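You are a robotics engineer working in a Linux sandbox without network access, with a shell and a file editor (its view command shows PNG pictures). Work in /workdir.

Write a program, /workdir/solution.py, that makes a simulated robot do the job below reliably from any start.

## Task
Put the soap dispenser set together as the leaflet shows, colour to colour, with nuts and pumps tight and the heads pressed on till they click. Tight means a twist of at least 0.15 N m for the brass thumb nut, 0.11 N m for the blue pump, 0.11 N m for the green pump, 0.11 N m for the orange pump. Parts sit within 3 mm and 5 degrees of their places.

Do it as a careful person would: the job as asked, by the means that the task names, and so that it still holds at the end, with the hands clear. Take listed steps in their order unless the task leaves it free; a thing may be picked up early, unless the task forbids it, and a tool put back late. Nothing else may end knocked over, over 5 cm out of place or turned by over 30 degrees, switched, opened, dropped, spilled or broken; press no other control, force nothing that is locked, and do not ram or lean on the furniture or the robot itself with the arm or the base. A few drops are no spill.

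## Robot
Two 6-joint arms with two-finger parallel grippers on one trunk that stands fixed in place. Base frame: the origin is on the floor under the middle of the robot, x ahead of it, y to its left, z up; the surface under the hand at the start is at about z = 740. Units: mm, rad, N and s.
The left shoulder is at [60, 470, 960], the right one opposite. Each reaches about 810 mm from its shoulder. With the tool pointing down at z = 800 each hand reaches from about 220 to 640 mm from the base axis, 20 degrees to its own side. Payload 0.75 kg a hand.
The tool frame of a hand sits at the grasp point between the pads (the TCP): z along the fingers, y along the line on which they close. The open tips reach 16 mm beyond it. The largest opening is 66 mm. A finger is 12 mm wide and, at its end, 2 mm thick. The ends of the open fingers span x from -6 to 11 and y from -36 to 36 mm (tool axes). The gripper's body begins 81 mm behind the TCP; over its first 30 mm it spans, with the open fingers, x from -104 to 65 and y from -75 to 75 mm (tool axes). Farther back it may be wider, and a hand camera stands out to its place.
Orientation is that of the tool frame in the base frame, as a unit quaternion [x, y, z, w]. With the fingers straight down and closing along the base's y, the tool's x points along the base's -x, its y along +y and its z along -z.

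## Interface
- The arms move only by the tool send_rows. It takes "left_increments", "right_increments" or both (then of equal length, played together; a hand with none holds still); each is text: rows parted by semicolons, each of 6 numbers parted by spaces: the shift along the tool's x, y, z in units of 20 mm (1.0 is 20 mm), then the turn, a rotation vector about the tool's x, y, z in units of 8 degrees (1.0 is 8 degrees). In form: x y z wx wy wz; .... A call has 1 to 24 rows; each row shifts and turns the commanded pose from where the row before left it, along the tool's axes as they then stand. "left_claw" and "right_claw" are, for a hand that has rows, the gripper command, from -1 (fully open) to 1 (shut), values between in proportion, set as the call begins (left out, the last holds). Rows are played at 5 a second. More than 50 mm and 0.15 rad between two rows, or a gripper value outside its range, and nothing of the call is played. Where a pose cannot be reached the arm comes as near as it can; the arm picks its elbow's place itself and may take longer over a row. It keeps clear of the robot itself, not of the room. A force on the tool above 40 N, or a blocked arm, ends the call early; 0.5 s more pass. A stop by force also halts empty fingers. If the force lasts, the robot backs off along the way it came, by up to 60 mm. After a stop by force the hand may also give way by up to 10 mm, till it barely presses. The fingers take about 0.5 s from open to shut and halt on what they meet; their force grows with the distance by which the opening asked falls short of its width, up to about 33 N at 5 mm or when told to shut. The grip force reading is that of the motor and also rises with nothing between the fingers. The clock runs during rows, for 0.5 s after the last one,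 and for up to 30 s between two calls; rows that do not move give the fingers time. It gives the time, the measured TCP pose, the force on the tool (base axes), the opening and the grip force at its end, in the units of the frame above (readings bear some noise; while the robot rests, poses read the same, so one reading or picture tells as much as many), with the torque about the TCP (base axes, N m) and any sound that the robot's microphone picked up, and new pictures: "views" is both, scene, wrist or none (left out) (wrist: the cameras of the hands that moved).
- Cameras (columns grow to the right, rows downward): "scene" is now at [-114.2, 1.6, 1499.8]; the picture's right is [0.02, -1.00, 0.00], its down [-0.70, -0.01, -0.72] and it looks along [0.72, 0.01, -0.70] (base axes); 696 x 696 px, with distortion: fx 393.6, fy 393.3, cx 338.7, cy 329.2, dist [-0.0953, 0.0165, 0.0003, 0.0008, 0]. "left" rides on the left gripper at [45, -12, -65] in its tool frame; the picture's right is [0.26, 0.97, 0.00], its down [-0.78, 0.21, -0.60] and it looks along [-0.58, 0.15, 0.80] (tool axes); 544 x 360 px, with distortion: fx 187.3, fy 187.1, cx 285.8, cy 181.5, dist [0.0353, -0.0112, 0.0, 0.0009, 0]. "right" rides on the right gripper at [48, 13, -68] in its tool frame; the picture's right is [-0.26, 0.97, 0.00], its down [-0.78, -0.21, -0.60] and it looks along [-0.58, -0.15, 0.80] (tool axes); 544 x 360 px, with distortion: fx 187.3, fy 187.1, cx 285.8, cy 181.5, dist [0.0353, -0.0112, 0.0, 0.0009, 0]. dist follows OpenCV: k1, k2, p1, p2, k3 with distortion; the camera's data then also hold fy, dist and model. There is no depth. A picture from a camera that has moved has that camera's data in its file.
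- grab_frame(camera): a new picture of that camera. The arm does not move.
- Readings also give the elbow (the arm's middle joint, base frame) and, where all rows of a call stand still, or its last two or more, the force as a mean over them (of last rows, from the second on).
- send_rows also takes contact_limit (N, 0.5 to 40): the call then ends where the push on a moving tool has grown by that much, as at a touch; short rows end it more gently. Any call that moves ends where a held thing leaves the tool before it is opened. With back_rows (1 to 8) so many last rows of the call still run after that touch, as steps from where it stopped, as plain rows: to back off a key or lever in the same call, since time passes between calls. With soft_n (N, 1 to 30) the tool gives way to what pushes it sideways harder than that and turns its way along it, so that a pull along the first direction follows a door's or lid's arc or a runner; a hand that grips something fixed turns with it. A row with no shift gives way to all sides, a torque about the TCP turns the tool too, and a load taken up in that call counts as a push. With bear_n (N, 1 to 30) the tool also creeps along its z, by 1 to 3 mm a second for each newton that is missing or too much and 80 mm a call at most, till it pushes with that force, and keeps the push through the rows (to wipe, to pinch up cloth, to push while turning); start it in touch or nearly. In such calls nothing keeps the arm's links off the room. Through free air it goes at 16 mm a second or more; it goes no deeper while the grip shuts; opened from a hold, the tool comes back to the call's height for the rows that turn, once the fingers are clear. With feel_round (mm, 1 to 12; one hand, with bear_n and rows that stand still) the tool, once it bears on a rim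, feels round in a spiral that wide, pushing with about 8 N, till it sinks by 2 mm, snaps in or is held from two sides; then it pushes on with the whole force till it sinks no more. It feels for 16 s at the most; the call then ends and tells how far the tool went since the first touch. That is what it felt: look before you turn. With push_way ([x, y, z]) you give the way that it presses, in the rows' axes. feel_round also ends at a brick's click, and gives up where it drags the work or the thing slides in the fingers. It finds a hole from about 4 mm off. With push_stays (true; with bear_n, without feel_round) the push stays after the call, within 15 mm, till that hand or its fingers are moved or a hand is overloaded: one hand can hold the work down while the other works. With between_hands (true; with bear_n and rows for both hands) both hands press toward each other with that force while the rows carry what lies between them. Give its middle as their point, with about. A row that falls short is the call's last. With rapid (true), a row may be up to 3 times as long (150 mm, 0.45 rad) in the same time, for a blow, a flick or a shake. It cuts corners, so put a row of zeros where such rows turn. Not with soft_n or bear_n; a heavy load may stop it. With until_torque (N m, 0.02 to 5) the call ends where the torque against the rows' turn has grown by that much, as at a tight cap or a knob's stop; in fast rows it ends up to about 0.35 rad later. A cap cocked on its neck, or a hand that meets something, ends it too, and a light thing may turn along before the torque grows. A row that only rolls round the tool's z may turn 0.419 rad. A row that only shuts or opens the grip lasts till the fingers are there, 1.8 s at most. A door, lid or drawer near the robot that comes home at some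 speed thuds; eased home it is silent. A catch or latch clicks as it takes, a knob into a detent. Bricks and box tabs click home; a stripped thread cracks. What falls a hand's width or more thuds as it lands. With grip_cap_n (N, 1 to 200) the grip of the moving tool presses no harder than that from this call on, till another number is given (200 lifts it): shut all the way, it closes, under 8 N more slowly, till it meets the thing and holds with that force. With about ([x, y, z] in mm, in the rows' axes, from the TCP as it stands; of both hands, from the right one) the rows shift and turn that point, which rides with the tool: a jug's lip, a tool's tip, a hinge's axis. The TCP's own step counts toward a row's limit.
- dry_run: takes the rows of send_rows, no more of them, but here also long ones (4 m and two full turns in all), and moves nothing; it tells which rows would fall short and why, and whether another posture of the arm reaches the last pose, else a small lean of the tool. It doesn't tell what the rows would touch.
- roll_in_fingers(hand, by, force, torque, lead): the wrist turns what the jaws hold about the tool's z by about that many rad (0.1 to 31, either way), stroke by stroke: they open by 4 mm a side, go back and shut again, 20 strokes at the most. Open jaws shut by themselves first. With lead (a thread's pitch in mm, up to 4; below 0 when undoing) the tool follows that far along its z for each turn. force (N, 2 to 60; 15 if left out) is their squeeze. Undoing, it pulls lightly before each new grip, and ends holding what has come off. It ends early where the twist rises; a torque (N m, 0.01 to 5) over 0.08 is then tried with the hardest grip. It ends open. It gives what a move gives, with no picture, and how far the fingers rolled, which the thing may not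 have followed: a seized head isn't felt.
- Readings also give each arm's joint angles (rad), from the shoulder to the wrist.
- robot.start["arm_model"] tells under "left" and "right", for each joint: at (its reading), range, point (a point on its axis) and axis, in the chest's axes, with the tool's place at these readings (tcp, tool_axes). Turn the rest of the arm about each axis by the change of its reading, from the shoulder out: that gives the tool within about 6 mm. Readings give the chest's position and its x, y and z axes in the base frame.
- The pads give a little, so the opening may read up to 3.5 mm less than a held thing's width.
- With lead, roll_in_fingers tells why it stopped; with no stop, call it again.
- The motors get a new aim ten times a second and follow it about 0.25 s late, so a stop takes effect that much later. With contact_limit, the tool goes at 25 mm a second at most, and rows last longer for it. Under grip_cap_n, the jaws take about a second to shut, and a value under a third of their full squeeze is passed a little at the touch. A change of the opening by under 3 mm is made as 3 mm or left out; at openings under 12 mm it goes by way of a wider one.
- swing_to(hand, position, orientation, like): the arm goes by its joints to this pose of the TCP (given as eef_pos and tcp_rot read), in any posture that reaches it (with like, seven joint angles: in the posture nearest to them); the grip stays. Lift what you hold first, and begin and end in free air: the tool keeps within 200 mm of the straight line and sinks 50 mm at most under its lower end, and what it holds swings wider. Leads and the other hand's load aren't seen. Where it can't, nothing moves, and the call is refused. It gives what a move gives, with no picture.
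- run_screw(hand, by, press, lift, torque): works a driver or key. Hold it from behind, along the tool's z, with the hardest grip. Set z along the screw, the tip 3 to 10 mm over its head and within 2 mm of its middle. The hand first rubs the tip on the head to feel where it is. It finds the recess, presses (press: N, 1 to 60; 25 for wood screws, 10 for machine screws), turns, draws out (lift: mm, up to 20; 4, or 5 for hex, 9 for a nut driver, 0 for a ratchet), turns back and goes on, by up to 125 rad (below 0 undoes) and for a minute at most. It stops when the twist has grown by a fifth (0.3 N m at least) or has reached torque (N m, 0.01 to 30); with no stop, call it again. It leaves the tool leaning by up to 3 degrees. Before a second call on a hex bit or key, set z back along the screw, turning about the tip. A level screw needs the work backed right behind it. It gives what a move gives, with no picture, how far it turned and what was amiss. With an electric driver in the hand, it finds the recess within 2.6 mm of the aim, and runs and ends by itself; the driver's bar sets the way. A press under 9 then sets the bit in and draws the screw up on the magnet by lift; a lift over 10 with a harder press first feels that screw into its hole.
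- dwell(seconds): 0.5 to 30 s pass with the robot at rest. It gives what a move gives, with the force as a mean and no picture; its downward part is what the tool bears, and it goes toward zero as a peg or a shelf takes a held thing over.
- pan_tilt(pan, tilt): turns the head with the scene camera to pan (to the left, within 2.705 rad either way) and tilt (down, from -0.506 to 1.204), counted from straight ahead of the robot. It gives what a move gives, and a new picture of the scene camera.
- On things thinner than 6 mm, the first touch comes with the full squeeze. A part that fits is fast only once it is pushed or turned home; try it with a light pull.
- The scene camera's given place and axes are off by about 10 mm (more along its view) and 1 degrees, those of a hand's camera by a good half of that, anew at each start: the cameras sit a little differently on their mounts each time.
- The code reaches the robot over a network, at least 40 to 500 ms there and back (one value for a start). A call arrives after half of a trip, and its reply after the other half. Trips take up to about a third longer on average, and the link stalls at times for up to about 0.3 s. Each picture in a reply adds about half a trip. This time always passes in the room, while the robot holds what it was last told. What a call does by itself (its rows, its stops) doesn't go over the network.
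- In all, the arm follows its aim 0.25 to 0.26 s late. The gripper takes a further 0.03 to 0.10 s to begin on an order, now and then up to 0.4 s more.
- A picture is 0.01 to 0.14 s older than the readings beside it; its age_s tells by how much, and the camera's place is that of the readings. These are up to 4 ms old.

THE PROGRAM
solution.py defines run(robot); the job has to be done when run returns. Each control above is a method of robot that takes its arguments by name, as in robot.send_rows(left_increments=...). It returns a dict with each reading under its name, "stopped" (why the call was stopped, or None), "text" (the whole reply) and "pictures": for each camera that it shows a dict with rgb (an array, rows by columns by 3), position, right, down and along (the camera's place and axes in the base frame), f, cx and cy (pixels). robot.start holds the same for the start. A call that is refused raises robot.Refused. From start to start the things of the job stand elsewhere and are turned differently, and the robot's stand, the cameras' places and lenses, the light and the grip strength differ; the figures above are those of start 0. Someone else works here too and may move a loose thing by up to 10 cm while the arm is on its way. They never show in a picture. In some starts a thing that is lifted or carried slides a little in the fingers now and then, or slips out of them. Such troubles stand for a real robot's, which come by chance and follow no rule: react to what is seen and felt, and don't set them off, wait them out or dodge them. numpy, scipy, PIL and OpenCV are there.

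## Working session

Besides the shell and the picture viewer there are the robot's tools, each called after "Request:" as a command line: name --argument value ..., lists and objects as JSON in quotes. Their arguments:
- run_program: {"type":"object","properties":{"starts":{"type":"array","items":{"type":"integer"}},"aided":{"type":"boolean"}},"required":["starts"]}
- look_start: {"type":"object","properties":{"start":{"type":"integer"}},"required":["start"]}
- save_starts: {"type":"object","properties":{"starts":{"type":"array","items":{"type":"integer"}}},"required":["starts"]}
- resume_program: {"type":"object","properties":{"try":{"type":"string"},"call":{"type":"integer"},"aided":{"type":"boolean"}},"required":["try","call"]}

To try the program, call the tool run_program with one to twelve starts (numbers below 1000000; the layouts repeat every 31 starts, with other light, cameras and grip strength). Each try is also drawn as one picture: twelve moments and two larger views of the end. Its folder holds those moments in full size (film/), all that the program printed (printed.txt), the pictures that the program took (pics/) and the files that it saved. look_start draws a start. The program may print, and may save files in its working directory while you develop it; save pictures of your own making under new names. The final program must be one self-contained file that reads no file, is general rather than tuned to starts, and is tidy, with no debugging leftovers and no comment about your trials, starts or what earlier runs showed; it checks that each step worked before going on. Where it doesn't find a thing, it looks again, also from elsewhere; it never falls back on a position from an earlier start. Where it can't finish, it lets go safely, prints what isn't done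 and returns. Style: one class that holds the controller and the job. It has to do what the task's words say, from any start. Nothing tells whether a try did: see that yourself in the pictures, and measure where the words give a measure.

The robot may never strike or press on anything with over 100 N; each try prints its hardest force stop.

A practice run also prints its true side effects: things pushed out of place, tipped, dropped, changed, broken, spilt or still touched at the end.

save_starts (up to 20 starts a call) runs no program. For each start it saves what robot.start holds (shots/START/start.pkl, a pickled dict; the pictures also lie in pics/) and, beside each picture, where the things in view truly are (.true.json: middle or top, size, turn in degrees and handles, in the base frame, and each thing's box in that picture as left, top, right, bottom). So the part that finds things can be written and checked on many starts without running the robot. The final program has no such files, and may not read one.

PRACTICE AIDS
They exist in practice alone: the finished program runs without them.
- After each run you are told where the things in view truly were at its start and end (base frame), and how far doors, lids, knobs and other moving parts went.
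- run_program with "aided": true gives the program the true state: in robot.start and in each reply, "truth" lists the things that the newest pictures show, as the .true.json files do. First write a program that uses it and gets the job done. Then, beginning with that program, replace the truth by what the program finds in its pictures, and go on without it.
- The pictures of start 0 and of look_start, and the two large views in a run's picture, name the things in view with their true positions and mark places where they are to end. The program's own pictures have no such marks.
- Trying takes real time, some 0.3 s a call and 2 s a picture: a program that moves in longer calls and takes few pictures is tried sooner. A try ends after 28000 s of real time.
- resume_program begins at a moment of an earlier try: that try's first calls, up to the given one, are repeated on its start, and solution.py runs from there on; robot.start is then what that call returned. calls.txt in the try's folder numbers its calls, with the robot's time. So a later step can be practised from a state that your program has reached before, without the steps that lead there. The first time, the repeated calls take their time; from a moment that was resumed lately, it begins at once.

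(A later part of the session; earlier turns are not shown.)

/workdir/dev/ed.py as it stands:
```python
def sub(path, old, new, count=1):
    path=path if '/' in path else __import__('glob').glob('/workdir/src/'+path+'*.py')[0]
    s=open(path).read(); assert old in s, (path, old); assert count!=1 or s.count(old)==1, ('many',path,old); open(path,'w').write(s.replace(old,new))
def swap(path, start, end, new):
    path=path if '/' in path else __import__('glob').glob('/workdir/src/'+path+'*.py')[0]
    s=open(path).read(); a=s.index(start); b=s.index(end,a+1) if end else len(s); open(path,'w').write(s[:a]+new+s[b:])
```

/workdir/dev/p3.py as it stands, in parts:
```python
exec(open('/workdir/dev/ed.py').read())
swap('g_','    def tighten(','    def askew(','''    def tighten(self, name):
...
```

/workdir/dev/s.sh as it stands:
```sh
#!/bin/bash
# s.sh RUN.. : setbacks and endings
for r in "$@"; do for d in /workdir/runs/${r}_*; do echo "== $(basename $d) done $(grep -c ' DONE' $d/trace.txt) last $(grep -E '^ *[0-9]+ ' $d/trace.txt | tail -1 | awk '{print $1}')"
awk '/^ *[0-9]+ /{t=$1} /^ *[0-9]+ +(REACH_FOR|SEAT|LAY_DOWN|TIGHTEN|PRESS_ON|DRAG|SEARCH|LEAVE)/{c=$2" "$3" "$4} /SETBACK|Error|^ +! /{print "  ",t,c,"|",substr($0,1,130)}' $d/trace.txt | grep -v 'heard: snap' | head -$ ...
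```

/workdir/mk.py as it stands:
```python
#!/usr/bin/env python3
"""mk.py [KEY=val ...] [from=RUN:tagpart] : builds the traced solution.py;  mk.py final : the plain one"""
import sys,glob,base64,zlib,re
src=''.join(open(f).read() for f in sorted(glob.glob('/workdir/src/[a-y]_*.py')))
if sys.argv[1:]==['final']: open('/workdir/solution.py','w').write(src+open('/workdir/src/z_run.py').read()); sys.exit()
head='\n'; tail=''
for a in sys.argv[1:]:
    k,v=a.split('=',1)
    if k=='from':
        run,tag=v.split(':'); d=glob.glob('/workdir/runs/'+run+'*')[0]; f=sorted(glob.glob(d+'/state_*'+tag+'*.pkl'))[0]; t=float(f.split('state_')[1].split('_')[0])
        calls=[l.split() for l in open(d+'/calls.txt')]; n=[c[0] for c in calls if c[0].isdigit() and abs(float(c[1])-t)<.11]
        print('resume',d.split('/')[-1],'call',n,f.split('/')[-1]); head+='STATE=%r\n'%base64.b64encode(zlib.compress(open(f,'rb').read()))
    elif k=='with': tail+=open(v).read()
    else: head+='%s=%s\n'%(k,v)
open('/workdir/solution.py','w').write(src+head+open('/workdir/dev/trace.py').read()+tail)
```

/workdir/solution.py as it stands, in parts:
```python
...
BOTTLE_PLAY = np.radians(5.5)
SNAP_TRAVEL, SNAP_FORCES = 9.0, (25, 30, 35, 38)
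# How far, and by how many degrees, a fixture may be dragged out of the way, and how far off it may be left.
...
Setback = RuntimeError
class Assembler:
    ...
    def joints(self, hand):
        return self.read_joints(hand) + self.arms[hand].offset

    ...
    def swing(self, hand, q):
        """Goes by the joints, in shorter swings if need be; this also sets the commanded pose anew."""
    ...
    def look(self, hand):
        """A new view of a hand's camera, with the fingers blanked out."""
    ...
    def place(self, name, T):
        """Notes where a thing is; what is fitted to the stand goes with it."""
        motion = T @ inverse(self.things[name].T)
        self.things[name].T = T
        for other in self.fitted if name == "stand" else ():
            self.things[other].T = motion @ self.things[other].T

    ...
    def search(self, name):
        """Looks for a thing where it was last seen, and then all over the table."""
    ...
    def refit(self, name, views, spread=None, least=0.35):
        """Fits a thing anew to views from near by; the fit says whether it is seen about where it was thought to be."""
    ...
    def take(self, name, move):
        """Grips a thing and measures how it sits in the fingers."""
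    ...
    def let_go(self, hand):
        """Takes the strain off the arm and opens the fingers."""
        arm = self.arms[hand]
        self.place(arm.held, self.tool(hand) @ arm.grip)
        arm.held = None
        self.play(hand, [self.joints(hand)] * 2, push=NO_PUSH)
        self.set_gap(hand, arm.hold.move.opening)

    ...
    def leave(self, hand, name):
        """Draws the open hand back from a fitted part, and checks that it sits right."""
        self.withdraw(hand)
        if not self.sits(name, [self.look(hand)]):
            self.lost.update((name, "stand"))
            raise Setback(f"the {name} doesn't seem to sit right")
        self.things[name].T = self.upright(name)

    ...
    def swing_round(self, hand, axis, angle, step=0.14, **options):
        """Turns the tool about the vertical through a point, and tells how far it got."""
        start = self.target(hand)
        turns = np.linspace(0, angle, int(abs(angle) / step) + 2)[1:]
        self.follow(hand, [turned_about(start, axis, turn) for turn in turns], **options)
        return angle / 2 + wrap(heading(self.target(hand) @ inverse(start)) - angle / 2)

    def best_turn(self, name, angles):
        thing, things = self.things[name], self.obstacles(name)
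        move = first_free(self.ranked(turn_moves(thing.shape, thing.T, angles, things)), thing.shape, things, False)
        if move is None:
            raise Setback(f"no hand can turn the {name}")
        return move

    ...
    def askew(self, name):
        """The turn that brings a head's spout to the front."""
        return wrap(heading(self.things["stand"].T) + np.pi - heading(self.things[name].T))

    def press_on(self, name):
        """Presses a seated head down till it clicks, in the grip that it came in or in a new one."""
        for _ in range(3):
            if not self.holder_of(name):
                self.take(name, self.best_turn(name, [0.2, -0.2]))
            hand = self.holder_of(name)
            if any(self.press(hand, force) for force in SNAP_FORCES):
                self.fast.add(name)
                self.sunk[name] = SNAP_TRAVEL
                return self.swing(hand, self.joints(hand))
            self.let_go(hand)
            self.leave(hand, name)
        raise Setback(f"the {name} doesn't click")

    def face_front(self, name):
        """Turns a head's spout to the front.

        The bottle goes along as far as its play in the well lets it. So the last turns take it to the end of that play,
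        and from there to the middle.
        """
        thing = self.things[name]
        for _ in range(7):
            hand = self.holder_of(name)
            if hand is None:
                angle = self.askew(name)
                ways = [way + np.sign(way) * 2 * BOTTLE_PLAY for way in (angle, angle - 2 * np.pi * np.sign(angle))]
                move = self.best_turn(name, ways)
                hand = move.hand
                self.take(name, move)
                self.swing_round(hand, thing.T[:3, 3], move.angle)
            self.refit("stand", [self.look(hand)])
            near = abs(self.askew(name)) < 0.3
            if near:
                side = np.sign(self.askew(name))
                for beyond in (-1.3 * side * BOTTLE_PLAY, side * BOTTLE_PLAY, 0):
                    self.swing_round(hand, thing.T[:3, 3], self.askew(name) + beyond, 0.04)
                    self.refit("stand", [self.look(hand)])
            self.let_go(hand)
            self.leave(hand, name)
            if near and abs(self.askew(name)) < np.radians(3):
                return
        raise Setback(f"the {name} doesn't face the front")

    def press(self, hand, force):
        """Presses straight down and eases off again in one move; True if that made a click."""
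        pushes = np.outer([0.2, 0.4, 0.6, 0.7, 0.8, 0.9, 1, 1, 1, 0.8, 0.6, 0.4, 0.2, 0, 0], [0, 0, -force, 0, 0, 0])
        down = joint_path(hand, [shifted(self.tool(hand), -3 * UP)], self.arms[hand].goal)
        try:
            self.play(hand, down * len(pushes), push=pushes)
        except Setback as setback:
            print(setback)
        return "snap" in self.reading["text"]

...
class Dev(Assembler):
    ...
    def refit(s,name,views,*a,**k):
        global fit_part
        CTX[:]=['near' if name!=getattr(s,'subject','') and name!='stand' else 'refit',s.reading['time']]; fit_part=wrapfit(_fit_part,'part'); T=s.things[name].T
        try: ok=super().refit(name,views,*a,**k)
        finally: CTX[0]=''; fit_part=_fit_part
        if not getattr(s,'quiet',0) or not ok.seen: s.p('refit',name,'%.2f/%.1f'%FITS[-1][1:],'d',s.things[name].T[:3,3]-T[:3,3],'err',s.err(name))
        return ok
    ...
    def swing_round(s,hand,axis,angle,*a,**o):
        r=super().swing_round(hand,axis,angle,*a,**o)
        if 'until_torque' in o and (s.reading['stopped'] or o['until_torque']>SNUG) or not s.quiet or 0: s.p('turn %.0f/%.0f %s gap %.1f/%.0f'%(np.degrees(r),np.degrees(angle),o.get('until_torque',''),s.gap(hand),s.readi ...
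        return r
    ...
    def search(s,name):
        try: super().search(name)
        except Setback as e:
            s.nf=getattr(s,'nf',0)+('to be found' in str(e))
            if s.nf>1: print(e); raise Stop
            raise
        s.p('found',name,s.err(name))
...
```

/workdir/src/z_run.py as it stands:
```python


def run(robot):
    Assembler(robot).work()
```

```bash
cd /workdir && cut -c1-170 runs/053_start64/trace.txt; sed -n 28,42p src/b_shapes.py
```

```text
1851 REACH_FOR blue head left c2 w26 tilt0 e1.09 turn-11
1856  refit stand 0.76/-0.5 d [ 0.2  0.  -0.2] err [-2.3  2.3 -0.3] l0/0
1856  refit blue head 0.71/-0.2 d [ 2.2  0.3 -0.5] err [-0.1  1.1 -2.6] l0/5
1858  refit stand 0.77/-0.6 d [0.1 0.  0.2] err [-2.2  2.3 -0.1] l0/0
1858  refit blue head 0.75/-0.2 d [-0.3 -0.2  0.5] err [-0.3  1.1 -1.9] l0/5
1862 grip 0.58/-0.1 gap 24.4 d [-0.   0.1  0.6] [ 1.  1. -0.] err [-0.3  1.5 -2.4] l1/5
1864 grip 0.64/0.1 gap 24.4 d [-1.4  0.2  1.1] [ 1.  3. -0.] err [ 0.8  1.5 -3. ] l4/5
1864 >> taken [-10.5  -0.2 155. ] yaw -1.0 tilt 5 stand [462.0, 49.0] -91.0 | pump [ 0.5  0.  86. ] yaw -7.0 tilt 0 stand [
1864 PRESS left 25
1868 grip 0.66/0.0 gap 24.4 d [ 0.1 -0.  -0.2] [-0. -1. -0.] err [ 0.8  1.1 -2.6] l3/4
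1868 >> pressed [ -9.5  -0.2 154. ] yaw -1.0 tilt 4 stand [462.0, 49.0] -91.0 | pump [ 1.5  0.  86. ] yaw -7.0 tilt 0 stand [
1871 LEAVE left blue head
1875  refit stand 0.76/-0.4 d [-0.4 -0.5 -0.1] err [-2.5  1.8 -0.2] l0/0
1875  refit blue head 0.73/0.2 d [-0.6  0.6 -1.7] err [ 0.5  1.2 -4.9] l1/3
1876 >> after press [-10.5  -0.2 154. ] yaw -1.0 tilt 3 stand [462.0, 49.0] -91.0 | pump [ 0.5  0.  86. ] yaw -7.0 tilt 0 stand [
1876 REACH_FOR blue head left c2 w26 tilt0 e1.08 turn-11
1879  refit stand 0.77/-0.4 d [ 0.3 -0.2  0. ] err [-2.2  1.6 -0.2] l0/0
1879  refit blue head 0.71/-0.0 d [-0.7  0.2 -2.2] err [ 0.1  1.  -3.2] l0/3
1882  refit stand 0.76/-0.5 d [0.2 0.3 0.3] err [-2.1  1.9  0.1] l0/0
1882  refit blue head 0.77/-0.1 d [-0.4 -0.3  1.1] err [-0.2  1.  -1.8] l0/3
1887 grip 0.70/0.1 gap 24.4 d [-1.5  0.1  0.8] [ 1.  2. -0.] err [ 0.2  0.6 -3.1] l3/3
1888 grip 0.71/0.3 gap 24.4 d [-0.1  0.1  0.3] [ 0.  0. -0.] err [ 0.4  0.6 -3.3] l3/3
1888 >> taken [ -9.5  -0.2 155. ] yaw -1.0 tilt 3 stand [462.0, 49.0] -91.0 | pump [ 1.5  0.  86. ] yaw -7.0 tilt 0 stand [
1892 grip 0.66/0.1 gap 24.4 d [-0.4  0.1  0.8] [0. 2. 0.] err [ 2.   1.6 -3.3] l6/4
1892 >> tipped 1 [-12.5  -1.2 153. ] yaw -1.0 tilt 4 stand [462.0, 49.0] -91.0 | pump [ 0.5 -1.  86. ] yaw -8.0 tilt 1 stand [
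1894 LEAVE left blue head
1898  refit stand 0.56/-0.9 d [-0.6  0.8 -0.2] err [-2.2  2.6 -0.1] l0/0
1898  refit blue head 0.76/0.0 d [-1.1  0.1 -0.6] err [ 0.   1.2 -2.9] l2/3
1900 >> after tip [-10.5  -0.2 153. ] yaw -1.0 tilt 3 stand [462.0, 49.0] -91.0 | pump [ 1.5  0.  86. ] yaw -8.0 tilt 0 stand [
1900 REACH_FOR blue head left c2 w26 tilt0 e1.08 turn-11
1903  refit stand 0.77/-0.4 d [ 0.2 -0.7 -0.5] err [-2.3  2.  -0.6] l0/0
1903  refit blue head 0.73/0.1 d [-1.4  0.5 -1. ] err [-1.5  0.8 -1.3] l0/3
1906  refit stand 0.76/-0.6 d [ 0.1 -0.1  1.1] err [-2.4  1.9  0.5] l0/0
1906  refit blue head 0.81/-0.1 d [-0.  -0.1  0.4] err [-1.7  0.7  0.2] l0/3
1912 grip 0.66/0.3 gap 24.4 d [-0.9 -0.   0.9] [ 1.  1. -1.] err [-1.1  0.8 -0.4] l2/3
1913 grip 0.67/0.4 gap 24.4 d [-0.2  0.1  0.5] [ 0.  0. -0.] err [ 0.   0.8 -0.7] l2/3
1913 >> taken [-11.5  -0.2 153. ] yaw -1.0 tilt 3 stand [462.0, 49.0] -91.0 | pump [ 1.5  0.  86. ] yaw -8.0 tilt 0 stand [
1917 grip 0.73/0.3 gap 24.4 d [ 1.1 -0.4 -1.4] [-1. -3. -0.] err [-1.4  0.4  0.4] l10/5
1917 >> tipped -1 [ -9.5   0.8 155. ] yaw 0.0 tilt 5 stand [462.0, 49.0] -91.0 | pump [ 0.5  1.  86. ] yaw -7.0 tilt 1 stand [
1919 LEAVE left blue head
1922  refit stand 0.81/-0.1 d [ 0.3  0.2 -1.3] err [-2.3  2.1 -0.8] l0/0
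1922  refit blue head 0.77/0.3 d [ 1.1  0.4 -1. ] err [-0.5  1.3 -2.6] l1/3
1923 >> after tip [-11.5   0.8 154. ] yaw -1.0 tilt 3 stand [462.0, 49.0] -91.0 | pump [-0.5  1.  86. ] yaw -7.0 tilt 0 stand [
1923 REACH_FOR blue head left c2 w26 tilt0 e1.09 turn-11
1927  refit stand 0.76/-0.5 d [-0.7 -0.4  0.8] err [-2.6  1.7  0. ] l0/0
1927  refit blue head 0.73/-0.1 d [ 0.5  0.1 -2.1] err [-0.1  0.9 -2.9] l0/3
1929  refit stand 0.76/-0.5 d [ 0.1  0.5 -0.1] err [-2.5  2.2 -0.1] l0/0
1929  refit blue head 0.78/-0.1 d [-0.2 -0.3  0.5] err [-0.2  1.3 -2.6] l0/3
1934 grip 0.58/0.3 gap 24.4 d [-0.3  0.1 -0.1] [ 0. -0. -1.] err [ 0.1  1.2 -2.6] l1/3
1935 grip 0.57/0.3 gap 24.4 d [-0.2  0.1  0.2] [ 0.  0. -0.] err [ 0.3  1.2 -2.7] l1/3
1935 >> taken [-11.5   1.8 154. ] yaw -1.0 tilt 3 stand [462.0, 49.0] -91.0 | pump [-0.5  1.  86. ] yaw -7.0 tilt 0 stand [
1938 grip 0.72/0.4 gap 24.4 d [-1.5  0.4  1.9] [ 2.  5. -1.] err [ 1.8  1.3 -3.9] l7/5
1938 >> tipped 1 [-12.5   0.8 153. ] yaw -1.0 tilt 5 stand [462.0, 49.0] -91.0 | pump [ 0.5  0.  86. ] yaw -7.0 tilt 1 stand [
1942 LEAVE left blue head
1946  refit stand 0.55/-0.9 d [-0.2 -0.   0.4] err [-2.3  2.1  0.3] l0/0
1946  refit blue head 0.78/0.2 d [-1.4 -0.9 -0.8] err [ 0.1  0.8 -3.1] l1/3
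1947 >> after tip [-10.5  -0.2 153. ] yaw 0.0 tilt 3 stand [462.0, 49.0] -91.0 | pump [ 1.5  0.  86. ] yaw -7.0 tilt 0 stand [
The set is put together.
        lathe([(0, 15), (18, 15)], colour), lathe([(18, 7.5), (26, 7.5)], colour, sides=16),
        lathe([(26, 4), (38, 4)], "white", sides=16), lathe([(-30, 2), (-18.6, 6), (0, 6)], "white", sides=16),
        lathe([(-98, 2), (-30, 2)], "white", sides=12)])


def head_shape(colour):
    spout = [(x, side * half, z) for x, half in ((8, 7.3), (35.5, 3)) for side in (1, -1) for z in (15, 21.5)]
    return shape("head", colour, [lathe([(13, 13), (21.3, 13), (23, 11.2)], colour),
                                  lathe([(0, 8), (13, 8)], colour, sides=16), convex(spout, colour)])


BOTTLES = {colour: bottle_shape(colour) for colour in COLOURS}
PUMPS = {colour: pump_shape(colour) for colour in COLOURS}
HEADS = {colour: head_shape(colour) for colour in COLOURS}
NUT = shape("nut", "brass", [lathe([(6, 12), (17, 12)], "brass"), lathe([(0, 7.6), (6, 7.6)], "brass", sides=16)],
```

```bash
cd /workdir && python - <<'E'
exec(open('dev/ed.py').read())
swap('g_','            if any(self.press(hand, force) for force in SNAP_FORCES):','    def press(self, hand, force)','''            if any(self.press(hand, force) for force in SNAP_FORCES):
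                self.fast.add(name)
                self.sunk[name] = SNAP_TRAVEL
            self.swing(hand, self.joints(hand))
            self.let_go(hand)
            self.leave(hand, name)
            if name in self.fast:
                return
        raise Setback(f"the {name} doesn't click")

    def face_front(self, name):
        """Turns a head's spout to the front, and presses it right down, where it can't stand askew.

        The bottle goes along as far as its play in the well lets it. So the last turns take it to the end of that play,
        and from there to the middle.
        """
        thing = self.things[name]
        for _ in range(7):
            angle = self.askew(name)
            ways = [way + np.sign(way) * 2 * BOTTLE_PLAY for way in (angle, angle - 2 * np.pi * np.sign(angle))]
            move = self.best_turn(name, ways)
            hand = move.hand
            self.take(name, move)
            self.swing_round(hand, thing.T[:3, 3], move.angle)
            self.refit("stand", [self.look(hand)])
            near = abs(self.askew(name)) < 0.3
            if near:
                self.press(hand, HOME_FORCE)
                side = np.sign(self.askew(name))
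                for beyond in (-1.3 * side * BOTTLE_PLAY, side * BOTTLE_PLAY, 0):
                    self.swing_round(hand, thing.T[:3, 3], self.askew(name) + beyond, 0.04)
                    self.refit("stand", [self.look(hand)])
            self.let_go(hand)
            self.leave(hand, name)
            if near and abs(self.askew(name)) < np.radians(3):
                return
        raise Setback(f"the {name} doesn't face the front")

''')
sub('e_','SNAP_TRAVEL, SNAP_FORCES = 9.0, (25, 30, 35, 38)','SNAP_TRAVEL, SNAP_FORCES, HOME_FORCE = 9.0, (25, 30, 35, 38), 20')
E
./mk.py TRIES=6 && python -c "import ast;ast.parse(open('solution.py').read())"
```

```text
(no output)
```

Request:
run_program --starts '[68,71,72,73,74,75,76,77]' --aided true

```text
start 68: the program ran to its end; ended at 1924 s after 1020 calls; force stops 0; side effects: none; picture: runs/054_start68/film.png
truly, at the start (base frame, mm): neck bar middle [334.0, 69.0, 759.0], turned -86.0 degrees; blue dispenser bottle middle [412.0, 304.0, 800.0], turned -85.0 degrees; green dispenser bottle middle [597.0, 354.0, 800.0], turned -62.0 degrees; orange dispenser bottle middle [376.0, 394.0, 800.0], turned -82.0 degrees; brass thumb nut middle [652.0, 192.0, 748.0], turned 113.0 degrees; brass thumb nut middle [544.0, 134.0, 748.0], turned 103.0 degrees; blue pump middle [652.0, -145.0, 754.0], turned 57.0 degrees; blue pump head middle [234.0, -230.0, 751.0], turned -16.0 degrees; green pump middle [317.0, -427.0, 754.0], turned 135.0 degrees; green pump head middle [259.0, -402.0, 751.0], turned -20.0 degrees; orange pump middle [491.0, -445.0, 754.0], turned 77.0 degrees; orange pump head middle [381.0, -296.0, 751.0], turned -87.0 degrees; bar rest middle [334.0, 69.0, 748.0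], turned -86.0 degrees; dispenser stand middle [468.0, 0.0, 803.0], turned -90.0 degrees; peg board middle [337.0, -283.0, 752.0], turned -95.0 degrees
truly, at the end (base frame, mm): neck bar middle [462.0, 1.0, 850.0], turned -86.0 degrees; blue dispenser bottle middle [457.0, 85.0, 810.0], turned -85.0 degrees; green dispenser bottle middle [463.0, 0.0, 810.0], turned -85.0 degrees; orange dispenser bottle middle [470.0, -84.0, 810.0], turned -83.0 degrees; brass thumb nut middle [454.0, 143.0, 862.0], turned 77.0 degrees; brass thumb nut middle [474.0, -142.0, 862.0], turned 78.0 degrees; blue pump middle [457.0, 85.0, 826.0], turned 18.0 degrees; blue pump head middle [446.0, 84.0, 894.0], turned -85.0 degrees; green pump middle [463.0, 0.0, 826.0], turned 30.0 degrees; green pump head middle [451.0, -1.0, 893.0], turned -86.0 degrees; orange pump middle [470.0, -84.0, 826.0], turned 97.0 degrees; orange pump head middle [459.0, -85.0, 893.0], turned -85.0 degrees; pump holder middle [546.0, -358.0, 794.0], turned -98.0 degrees
12 done; real 2576

start 71: the program ran to its end; ended at 1939 s after 1063 calls; force stops 0; side effects: none; picture: runs/054_start71/film.png
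truly, at the start (base frame, mm): neck bar middle [315.0, 107.0, 759.0], turned -90.0 degrees; blue dispenser bottle middle [219.0, 492.0, 800.0], turned 68.0 degrees; green dispenser bottle middle [237.0, 324.0, 800.0], turned -26.0 degrees; orange dispenser bottle middle [324.0, 446.0, 800.0], turned 67.0 degrees; brass thumb nut middle [316.0, 330.0, 748.0], turned 111.0 degrees; blue pump middle [533.0, -161.0, 754.0], turned -134.0 degrees; blue pump head middle [511.0, -283.0, 751.0], turned -179.0 degrees; green pump middle [524.0, -17.0, 754.0], turned 52.0 degrees; green pump head middle [411.0, -438.0, 751.0], turned 101.0 degrees; orange pump middle [393.0, -189.0, 754.0], turned 69.0 degrees; orange pump head middle [321.0, -392.0, 751.0], turned -29.0 degrees; pump holder middle [438.0, -270.0, 794.0], turned -90.0 degrees; peg board middle [298.0, -260.0, 752.0], turned -90.0 degrees; bar rest middle [315.0, 107.0, 748.0], turned -90.0 degrees; dispenser stand middle [418.0, 50.0, 803.0], turned -90.0 degrees
truly, at the end (base frame, mm): neck bar middle [415.0, 49.0, 850.0], turned 90.0 degrees; blue dispenser bottle middle [415.0, 134.0, 810.0], turned 90.0 degrees; green dispenser bottle middle [414.0, 51.0, 810.0], turned 88.0 degrees; orange dispenser bottle middle [415.0, -35.0, 810.0], turned -91.0 degrees; brass thumb nut middle [415.0, 193.0, 862.0], turned 27.0 degrees; brass thumb nut middle [415.0, -93.0, 862.0], turned 52.0 degrees; blue pump middle [415.0, 134.0, 826.0], turned 38.0 degrees; blue pump head middle [404.0, 134.0, 893.0], turned -90.0 degrees; green pump middle [414.0, 51.0, 826.0], turned 100.0 degrees; green pump head middle [403.0, 51.0, 893.0], turned -91.0 degrees; orange pump middle [415.0, -35.0, 826.0], turned 69.0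 degrees; orange pump head middle [404.0, -35.0, 894.0], turned -90.0 degrees
12 done; real 2574

start 72: the program ran to its end; ended at 1634 s after 792 calls; force stops 12, the hardest at 66 N; side effects: none; picture: runs/054_start72/film.png
truly, at the start (base frame, mm): neck bar middle [257.0, -29.0, 759.0], turned -87.0 degrees; blue dispenser bottle middle [360.0, 393.0, 800.0], turned 153.0 degrees; green dispenser bottle middle [405.0, 205.0, 800.0], turned 126.0 degrees; orange dispenser bottle middle [243.0, 328.0, 800.0], turned 67.0 degrees; brass thumb nut middle [542.0, 53.0, 748.0], turned -146.0 degrees; brass thumb nut middle [342.0, 76.0, 748.0], turned 179.0 degrees; blue pump middle [564.0, -78.0, 754.0], turned -40.0 degrees; blue pump head middle [317.0, -84.0, 751.0], turned 161.0 degrees; green pump middle [603.0, -311.0, 754.0], turned 17.0 degrees; green pump head middle [290.0, -439.0, 751.0], turned 163.0 degrees; orange pump middle [434.0, -363.0, 754.0], turned 93.0 degrees; orange pump head middle [402.0, -516.0, 751.0], turned 6.0 degrees; pump holder middle [508.0, -389.0, 794.0], turned -75.0 degrees; dispenser stand middle [418.0, -50.0, 803.0], turned -90.0 degrees; bar rest middle [257.0, -29.0, 748.0], turned -87.0 degrees; peg board middle [342.0, -418.0, 752.0], turned -80.0 degrees
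truly, at the end (base frame, mm): neck bar middle [406.0, -33.0, 850.0], turned -90.0 degrees; blue dispenser bottle middle [406.0, 51.0, 810.0], turned 89.0 degrees; green dispenser bottle middle [406.0, -34.0, 810.0], turned 88.0 degrees; orange dispenser bottle middle [407.0, -118.0, 810.0], turned -88.0 degrees; brass thumb nut middle [407.0, -177.0, 862.0], turned -125.0 degrees; brass thumb nut middle [406.0, 109.0, 862.0], turned 111.0 degrees; blue pump middle [406.0, 51.0, 826.0], turned -29.0 degrees; blue pump head middle [317.0, -84.0, 751.0], turned 161.0 degrees; green pump middle [335.0, 411.0, 754.0], turned -144.0 degrees; green pump head middle [290.0, -439.0, 751.0], turned 163.0 degrees; orange pump middle [434.0, -363.0, 754.0], turned 93.0 degrees; orange pump head middle [402.0, -516.0, 751.0], turned 6.0 degrees; pump holder middle [508.0, -389.0, 794.0], turned -75.0 degrees; peg board middle [342.0, -418.0, 752.0], turned -80.0 degrees
7 done; real 2244

start 73: the program ran to its end; ended at 2035 s after 1090 calls; force stops 16, the hardest at 48 N; side effects: ds green pump is still touched; picture: runs/054_start73/film.png
truly, at the start (base frame, mm): neck bar middle [353.0, 41.0, 759.0], turned -74.0 degrees; blue dispenser bottle middle [576.0, 190.0, 800.0], turned 151.0 degrees; green dispenser bottle middle [622.0, -24.0, 800.0], turned -19.0 degrees; orange dispenser bottle middle [458.0, 353.0, 800.0], turned 14.0 degrees; brass thumb nut middle [392.0, 288.0, 748.0], turned -172.0 degrees; brass thumb nut middle [484.0, 171.0, 748.0], turned 85.0 degrees; blue pump middle [454.0, -372.0, 754.0], turned 89.0 degrees; blue pump head middle [310.0, -246.0, 751.0], turned -100.0 degrees; green pump middle [487.0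, -444.0, 754.0], turned -180.0 degrees; green pump head middle [633.0, -284.0, 751.0], turned -139.0 degrees; orange pump middle [681.0, -159.0, 754.0], turned -63.0 degrees; bar rest middle [353.0, 41.0, 748.0], turned -74.0 degrees; dispenser stand middle [518.0, -50.0, 803.0], turned -90.0 degrees; peg board middle [398.0, -360.0, 752.0], turned -90.0 degrees; pump holder middle [538.0, -370.0, 794.0], turned -90.0 degrees
truly, at the end (base frame, mm): neck bar middle [501.0, -56.0, 850.0], turned -95.0 degrees; blue dispenser bottle middle [509.0, 30.0, 811.0], turned 79.0 degrees; green dispenser bottle middle [502.0, -54.0, 810.0], turned -92.0 degrees; orange dispenser bottle middle [493.0, -139.0, 810.0], turned -94.0 degrees; brass thumb nut middle [515.0, 88.0, 862.0], turned 106.0 degrees; brass thumb nut middle [487.0, -197.0, 862.0], turned 5.0 degrees; blue pump middle [509.0, 30.0, 826.0], turned 28.0 degrees; blue pump head middle [310.0, -246.0, 751.0], turned -100.0 degrees; green pump middle [489.0, -449.0, 787.0], turned 172.0 degrees; green pump head middle [633.0, -284.0, 751.0], turned -139.0 degrees; orange pump middle [681.0, -159.0, 754.0], turned -63.0 degrees; pump holder middle [538.0, -370.0, 794.0], turned -90.0 degrees; peg board middle [398.0, -360.0, 752.0], turned -90.0 degrees; dispenser stand middle [501.0, -55.0, 803.0], turned -96.0 degrees
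7 done; real 2637

start 74: the program ran to its end; ended at 2080 s after 1098 calls; force stops 0; side effects: none; picture: runs/054_start74/film.png
truly, at the start (base frame, mm): neck bar middle [281.0, 126.0, 759.0], turned -95.0 degrees; blue dispenser bottle middle [527.0, 394.0, 800.0], turned 32.0 degrees; green dispenser bottle middle [566.0, 191.0, 800.0], turned 85.0 degrees; orange dispenser bottle middle [298.0, 460.0, 800.0], turned 16.0 degrees; brass thumb nut middle [389.0, -18.0, 748.0], turned -109.0 degrees; brass thumb nut middle [328.0, 372.0, 748.0], turned 106.0 degrees; blue pump middle [547.0, -188.0, 754.0], turned 136.0 degrees; blue pump head middle [583.0, -279.0, 751.0], turned 111.0 degrees; green pump middle [542.0, -88.0, 754.0], turned -113.0 degrees; green pump head middle [299.0, -309.0, 751.0], turned -111.0 degrees; orange pump middle [572.0, 72.0, 754.0], turned 50.0 degrees; orange pump head middle [311.0, -345.0, 751.0], turned 157.0 degrees; dispenser stand middle [468.0, 100.0, 803.0], turned -90.0 degrees; bar rest middle [281.0, 126.0, 748.0], turned -95.0 degrees; peg board middle [314.0, -156.0, 752.0], turned -114.0 degrees; pump holder middle [488.0, -220.0, 794.0], turned -90.0 degrees
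truly, at the end (base frame, mm): neck bar middle [471.0, 98.0, 850.0], turned -89.0 degrees; blue dispenser bottle middle [469.0, 183.0, 810.0], turned 87.0 degrees; green dispenser bottle middle [471.0, 98.0, 810.0], turned 87.0 degrees; orange dispenser bottle middle [472.0, 14.0, 810.0], turned 87.0 degrees; brass thumb nut middle [474.0, -44.0, 862.0], turned -74.0 degrees; brass thumb nut middle [468.0, 241.0, 862.0], turned 13.0 degrees; blue pump middle [469.0, 183.0, 826.0], turned -13.0 degrees; blue pump head middle [347.0, 104.0, 750.0], turned -99.0 degrees; green pump middle [471.0, 98.0, 826.0], turned 1.0 degrees; green pump head middle [299.0, -309.0, 751.0], turned -111.0 degrees; orange pump middle [472.0, 14.0, 826.0], turned -60.0 degrees; orange pump head middle [311.0, -345.0, 751.0], turned 157.0 degrees
9 done; real 2690

start 75: the program ran to its end; ended at 2701 s after 1412 calls; force stops 0; side effects: none; picture: runs/054_start75/film.png
truly, at the start (base frame, mm): neck bar middle [354.0, 68.0, 759.0], turned -97.0 degrees; blue dispenser bottle middle [348.0, 286.0, 800.0], turned -144.0 degrees; green dispenser bottle middle [394.0, 512.0, 800.0], turned 91.0 degrees; orange dispenser bottle middle [592.0, 443.0, 800.0], turned 83.0 degrees; brass thumb nut middle [612.0, 198.0, 748.0], turned 146.0 degrees; brass thumb nut middle [447.0, 296.0, 748.0], turned 22.0 degrees; blue pump middle [697.0, -340.0, 754.0], turned -164.0 degrees; blue pump head middle [315.0, -255.0, 751.0], turned -164.0 degrees; green pump middle [581.0, -170.0, 754.0], turned 174.0 degrees; green pump head middle [367.0, -191.0, 763.0], turned 5.0 degrees; orange pump middle [537.0, -363.0, 754.0], turned 156.0 degrees; orange pump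 head middle [315.0, -172.0, 751.0], turned 166.0 degrees; bar rest middle [354.0, 68.0, 748.0], turned -97.0 degrees; peg board middle [391.0, -240.0, 752.0], turned -85.0 degrees; dispenser stand middle [518.0, 100.0, 803.0], turned -90.0 degrees; pump holder middle [635.0, -240.0, 794.0], turned -101.0 degrees
truly, at the end (base frame, mm): neck bar middle [526.0, 100.0, 850.0], turned -88.0 degrees; blue dispenser bottle middle [522.0, 185.0, 810.0], turned -89.0 degrees; green dispenser bottle middle [526.0, 100.0, 810.0], turned 91.0 degrees; orange dispenser bottle middle [529.0, 15.0, 810.0], turned 92.0 degrees; brass thumb nut middle [530.0, -43.0, 862.0], turned -122.0 degrees; brass thumb nut middle [519.0, 243.0, 862.0], turned -16.0 degrees; blue pump middle [522.0, 185.0, 826.0], turned -108.0 degrees; blue pump head middle [511.0, 185.0, 893.0], turned -87.0 degrees; green pump middle [526.0, 100.0, 826.0], turned 13.0 degrees; green pump head middle [514.0, 99.0, 893.0], turned -89.0 degrees; orange pump middle [529.0, 15.0, 826.0], turned -12.0 degrees; orange pump head middle [517.0, 14.0, 893.0], turned -88.0 degrees
12 done; real 3234

start 76: the program ran to its end; ended at 2323 s after 1149 calls; force stops 1, the hardest at 40 N; side effects: none; picture: runs/054_start76/film.png
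truly, at the start (base frame, mm): neck bar middle [358.0, 77.0, 759.0], turned -87.0 degrees; blue dispenser bottle middle [278.0, 288.0, 800.0], turned -172.0 degrees; green dispenser bottle middle [613.0, 248.0, 800.0], turned 145.0 degrees; orange dispenser bottle middle [363.0, 520.0, 800.0], turned 170.0 degrees; brass thumb nut middle [606.0, -74.0, 748.0], turned 149.0 degrees; brass thumb nut middle [463.0, 426.0, 748.0], turned 151.0 degrees; blue pump middle [400.0, -483.0, 754.0], turned 129.0 degrees; green pump middle [236.0, -303.0, 754.0], turned 96.0 degrees; green pump head middle [246.0, -126.0, 751.0], turned 161.0 degrees; orange pump middle [608.0, -6.0, 754.0], turned 60.0 degrees; orange pump head middle [343.0, -380.0, 763.0], turned 71.0 degrees; bar rest middle [358.0, 77.0, 748.0], turned -87.0 degrees; dispenser stand middle [468.0, 50.0, 803.0], turned -90.0 degrees; peg board middle [365.0, -304.0, 752.0], turned -91.0 degrees; pump holder middle [488.0, -270.0, 794.0], turned -90.0 degrees
truly, at the end (base frame, mm): neck bar middle [456.0, 48.0, 850.0], turned -91.0 degrees; blue dispenser bottle middle [459.0, 134.0, 810.0], turned -87.0 degrees; green dispenser bottle middle [458.0, 49.0, 810.0], turned 89.0 degrees; orange dispenser bottle middle [456.0, -37.0, 810.0], turned -91.0 degrees; brass thumb nut middle [455.0, -94.0, 862.0], turned 127.0 degrees; brass thumb nut middle [459.0, 192.0, 862.0], turned 69.0 degrees; blue pump middle [459.0, 134.0, 826.0], turned -95.0 degrees; blue pump head middle [447.0, 135.0, 894.0], turned -92.0 degrees; green pump middle [458.0, 49.0, 826.0], turned 30.0 degrees; green pump head middle [446.0, 49.0, 894.0], turned -91.0 degrees; orange pump middle [456.0, -37.0, 826.0], turned 28.0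 degrees; orange pump head middle [444.0, -36.0, 894.0], turned -92.0 degrees
12 done; real 2947

start 77: the program ran to its end; ended at 2625 s after 1224 calls; force stops 0; side effects: none; picture: runs/054_start77/film.png
truly, at the start (base frame, mm): neck bar middle [371.0, 129.0, 759.0], turned -87.0 degrees; blue dispenser bottle middle [567.0, 206.0, 800.0], turned -117.0 degrees; green dispenser bottle middle [377.0, 349.0, 800.0], turned 180.0 degrees; orange dispenser bottle middle [342.0, 453.0, 800.0], turned 110.0 degrees; brass thumb nut middle [258.0, 246.0, 748.0], turned -154.0 degrees; brass thumb nut middle [296.0, 382.0, 748.0], turned -180.0 degrees; blue pump middle [535.0, -369.0, 754.0], turned -65.0 degrees; blue pump head middle [275.0, -191.0, 751.0], turned 17.0 degrees; green pump middle [568.0, -88.0, 754.0], turned 139.0 degrees; green pump head middle [324.0, -355.0, 751.0], turned 73.0 degrees; orange pump middle [561.0, 60.0, 754.0], turned 133.0 degrees; orange pump head middle [427.0, -236.0, 763.0], turned 0.0 degrees; bar rest middle [371.0, 129.0, 748.0], turned -87.0 degrees; dispenser stand middle [468.0, 50.0, 803.0], turned -90.0 degrees; peg board middle [383.0, -318.0, 752.0], turned -110.0 degrees; pump holder middle [564.0, -281.0, 794.0], turned -71.0 degrees
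truly, at the end (base frame, mm): neck bar middle [471.0, 47.0, 850.0], turned -91.0 degrees; blue dispenser bottle middle [471.0, 134.0, 810.0], turned -90.0 degrees; green dispenser bottle middle [471.0, 47.0, 810.0], turned 89.0 degrees; orange dispenser bottle middle [469.0, -38.0, 810.0], turned -90.0 degrees; brass thumb nut middle [468.0, -95.0, 862.0], turned -45.0 degrees; brass thumb nut middle [473.0, 191.0, 862.0], turned 106.0 degrees; blue pump middle [471.0, 134.0, 826.0], turned -55.0 degrees; blue pump head middle [460.0, 134.0, 894.0], turned -90.0 degrees; green pump middle [471.0, 47.0, 826.0], turned 10.0 degrees; green pump head middle [459.0, 47.0, 893.0], turned -90.0 degrees; orange pump middle [469.0, -38.0, 826.0], turned -34.0 degrees; orange pump head middle [457.0, -37.0, 893.0], turned -91.0 degrees
12 done; real 3303
```

```bash
cd /workdir; N=22 dev/s.sh 054 | cut -c1-200
```

```text
== 054_start68 done 12 last 1921
   1595 REACH_FOR blue head | SETBACK something is in the left hand's way
   1619 REACH_FOR blue head | SETBACK the right arm stopped: out of reach
   1753 REACH_FOR green head | SETBACK the green head isn't as it was
== 054_start71 done 12 last 1936
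== 054_start72 done 7 last 1631
   754 SEAT right nut | SETBACK the stand isn't as it was
   1073 REACH_FOR blue pump | SETBACK there is no room to take the blue pump that way
   1505 SEAT green pump | SETBACK the left arm can't follow its way
   1505 SEAT green pump | SETBACK the left arm stopped: stopped in row 5 (left hand): the force on the tool passed its limit at 40 N (the readings are from 
   1513 SEAT green pump | SETBACK the left arm stopped: stopped in row 6 (left hand): the force on the tool passed its limit at 40 N (the readings are from 
   1517 SEAT green pump | SETBACK the green pump can't be brought to its place
   1519 SEAT green pump | SETBACK the green pump can't be brought to its place
   1531 SEAT green pump | SETBACK the green pump can't be brought to its place
   1544 SEAT green pump | SETBACK the left arm stopped: stopped in row 6 (left hand): the force on the tool passed its limit at 40 N (the readings are from 
   1558 SEAT green pump | SETBACK the left arm stopped: stopped in row 6 (left hand): the force on the tool passed its limit at 40 N (the readings are from 
   1567 LAY_DOWN left c3 | SETBACK the left arm stopped: stopped (left hand): the force on the tool passed its limit at 40 N (the readings are from after the
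   1571 LAY_DOWN left c3 | SETBACK the left arm stopped: stopped in row 5 (left hand): the force on the tool passed its limit at 40 N (the readings are from 
   1575 LAY_DOWN left c3 | SETBACK the left arm stopped: stopped in row 5 (left hand): the force on the tool passed its limit at 40 N (the readings are from 
   1579 LAY_DOWN left c3 | SETBACK the left arm stopped: stopped in row 6 (left hand): the force on the tool passed its limit at 40 N (the readings are from 
   1585 LAY_DOWN left c3 | SETBACK the left arm stopped: stopped (left hand): the force on the tool passed its limit at 40 N (the readings are from after the
   1599 LAY_DOWN left c3 | SETBACK the left arm stopped: stopped in row 4 (left hand): the force on the tool passed its limit at 66 N (the readings are from 
== 054_start73 done 7 last 2028
   388 SEAT orange bottle | SETBACK the orange bottle doesn't go in
   510 SEAT orange bottle | SETBACK the orange bottle doesn't go in
   544 LAY_DOWN left c7 | SETBACK the left arm can't follow its way
   1791 REACH_FOR green pump | SETBACK the green pump can't be brought to its place
   1791 REACH_FOR green pump | SETBACK the green pump can't be brought to its place
   1797 REACH_FOR green pump | SETBACK the green pump can't be brought to its place
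   1800 REACH_FOR green pump | SETBACK the green pump can't be brought to its place
   1802 REACH_FOR green pump | SETBACK the green pump can't be brought to its place
   1805 REACH_FOR green pump | SETBACK the green pump can't be brought to its place
   1808 REACH_FOR green pump | SETBACK the green pump can't be brought to its place
   1811 REACH_FOR green pump | SETBACK the green pump can't be brought to its place
   1818 LAY_DOWN right c16 | SETBACK the right arm stopped: stopped in row 22 (right hand): the force on the tool passed its limit at 46 N (the readings are fr
   1832 LAY_DOWN right c16 | SETBACK the right arm stopped: stopped in row 22 (right hand): the force on the tool passed its limit at 45 N (the readings are fr
   1847 LAY_DOWN right c16 | SETBACK the right arm stopped: stopped in row 22 (right hand): the force on the tool passed its limit at 45 N (the readings are fr
   1861 LAY_DOWN right c16 | SETBACK the right arm stopped: stopped in row 22 (right hand): the force on the tool passed its limit at 43 N (the readings are fr
   1875 LAY_DOWN right c16 | SETBACK the right arm stopped: stopped in row 22 (right hand): the force on the tool passed its limit at 46 N (the readings are fr
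   1889 LAY_DOWN right c16 | SETBACK the right arm stopped: stopped in row 22 (right hand): the force on the tool passed its limit at 43 N (the readings are fr
   1904 LAY_DOWN right c16 | SETBACK the right arm stopped: stopped in row 22 (right hand): the force on the tool passed its limit at 44 N (the readings are fr
   1918 LAY_DOWN right c16 | SETBACK the right arm stopped: stopped in row 22 (right hand): the force on the tool passed its limit at 47 N (the readings are fr
   1928 LAY_DOWN right c16 | SETBACK the right arm stopped: stopped in row 22 (right hand): the force on the tool passed its limit at 46 N (the readings are fr
   1942 LAY_DOWN right c16 | SETBACK the right arm stopped: stopped in row 22 (right hand): the force on the tool passed its limit at 48 N (the readings are fr
   1957 LAY_DOWN right c16 | SETBACK the right arm stopped: stopped in row 22 (right hand): the force on the tool passed its limit at 48 N (the readings are fr
== 054_start74 done 9 last 2077
   764 REACH_FOR right nut | SETBACK the right arm can't follow its way
   1203 REACH_FOR blue pump | SETBACK the left arm stopped: out of reach
   1253 SEAT blue pump | SETBACK the blue pump isn't in the fingers
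   1983 SEARCH blue head | SETBACK the blue head can't be got at
   1991 SEARCH blue head | SETBACK the blue head can't be got at
   1997 SEARCH blue head | SETBACK the blue head can't be got at
   2004 SEARCH blue head | SETBACK the blue head can't be got at
   2010 SEARCH blue head | SETBACK the blue head can't be got at
   2016 SEARCH blue head | SETBACK the blue head can't be got at
   2022 SEARCH blue head | SETBACK the blue head can't be got at
   2028 SEARCH blue head | SETBACK the blue head can't be got at
== 054_start75 done 12 last 2698
   1167 REACH_FOR right nut | SETBACK the fingers miss the right nut
   1949 SEAT orange pump | SETBACK the right arm can't follow its way
== 054_start76 done 12 last 2319
   1378 REACH_FOR green pump | SETBACK the right arm stopped: out of reach
   1391 REACH_FOR green pump | SETBACK the right arm stopped: out of reach
   1773 LEAVE right orange | SETBACK the orange pump doesn't seem to sit right
   1978 PRESS_ON blue head | SETBACK the left arm stopped: stopped in row 10 (left hand): the force on the tool passed its limit at 40 N (the readings are from
   1988 LEAVE left blue | SETBACK the blue head doesn't seem to sit right
== 054_start77 done 12 last 2621
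   450 SEAT orange bottle | SETBACK the left arm can't follow its way
   739 SEAT neck bar | SETBACK the neck bar doesn't go in
   1588 REACH_FOR blue pump | SETBACK there is no room to take the blue pump that way
   2259 LEAVE right orange | SETBACK the orange pump doesn't seem to sit right
```

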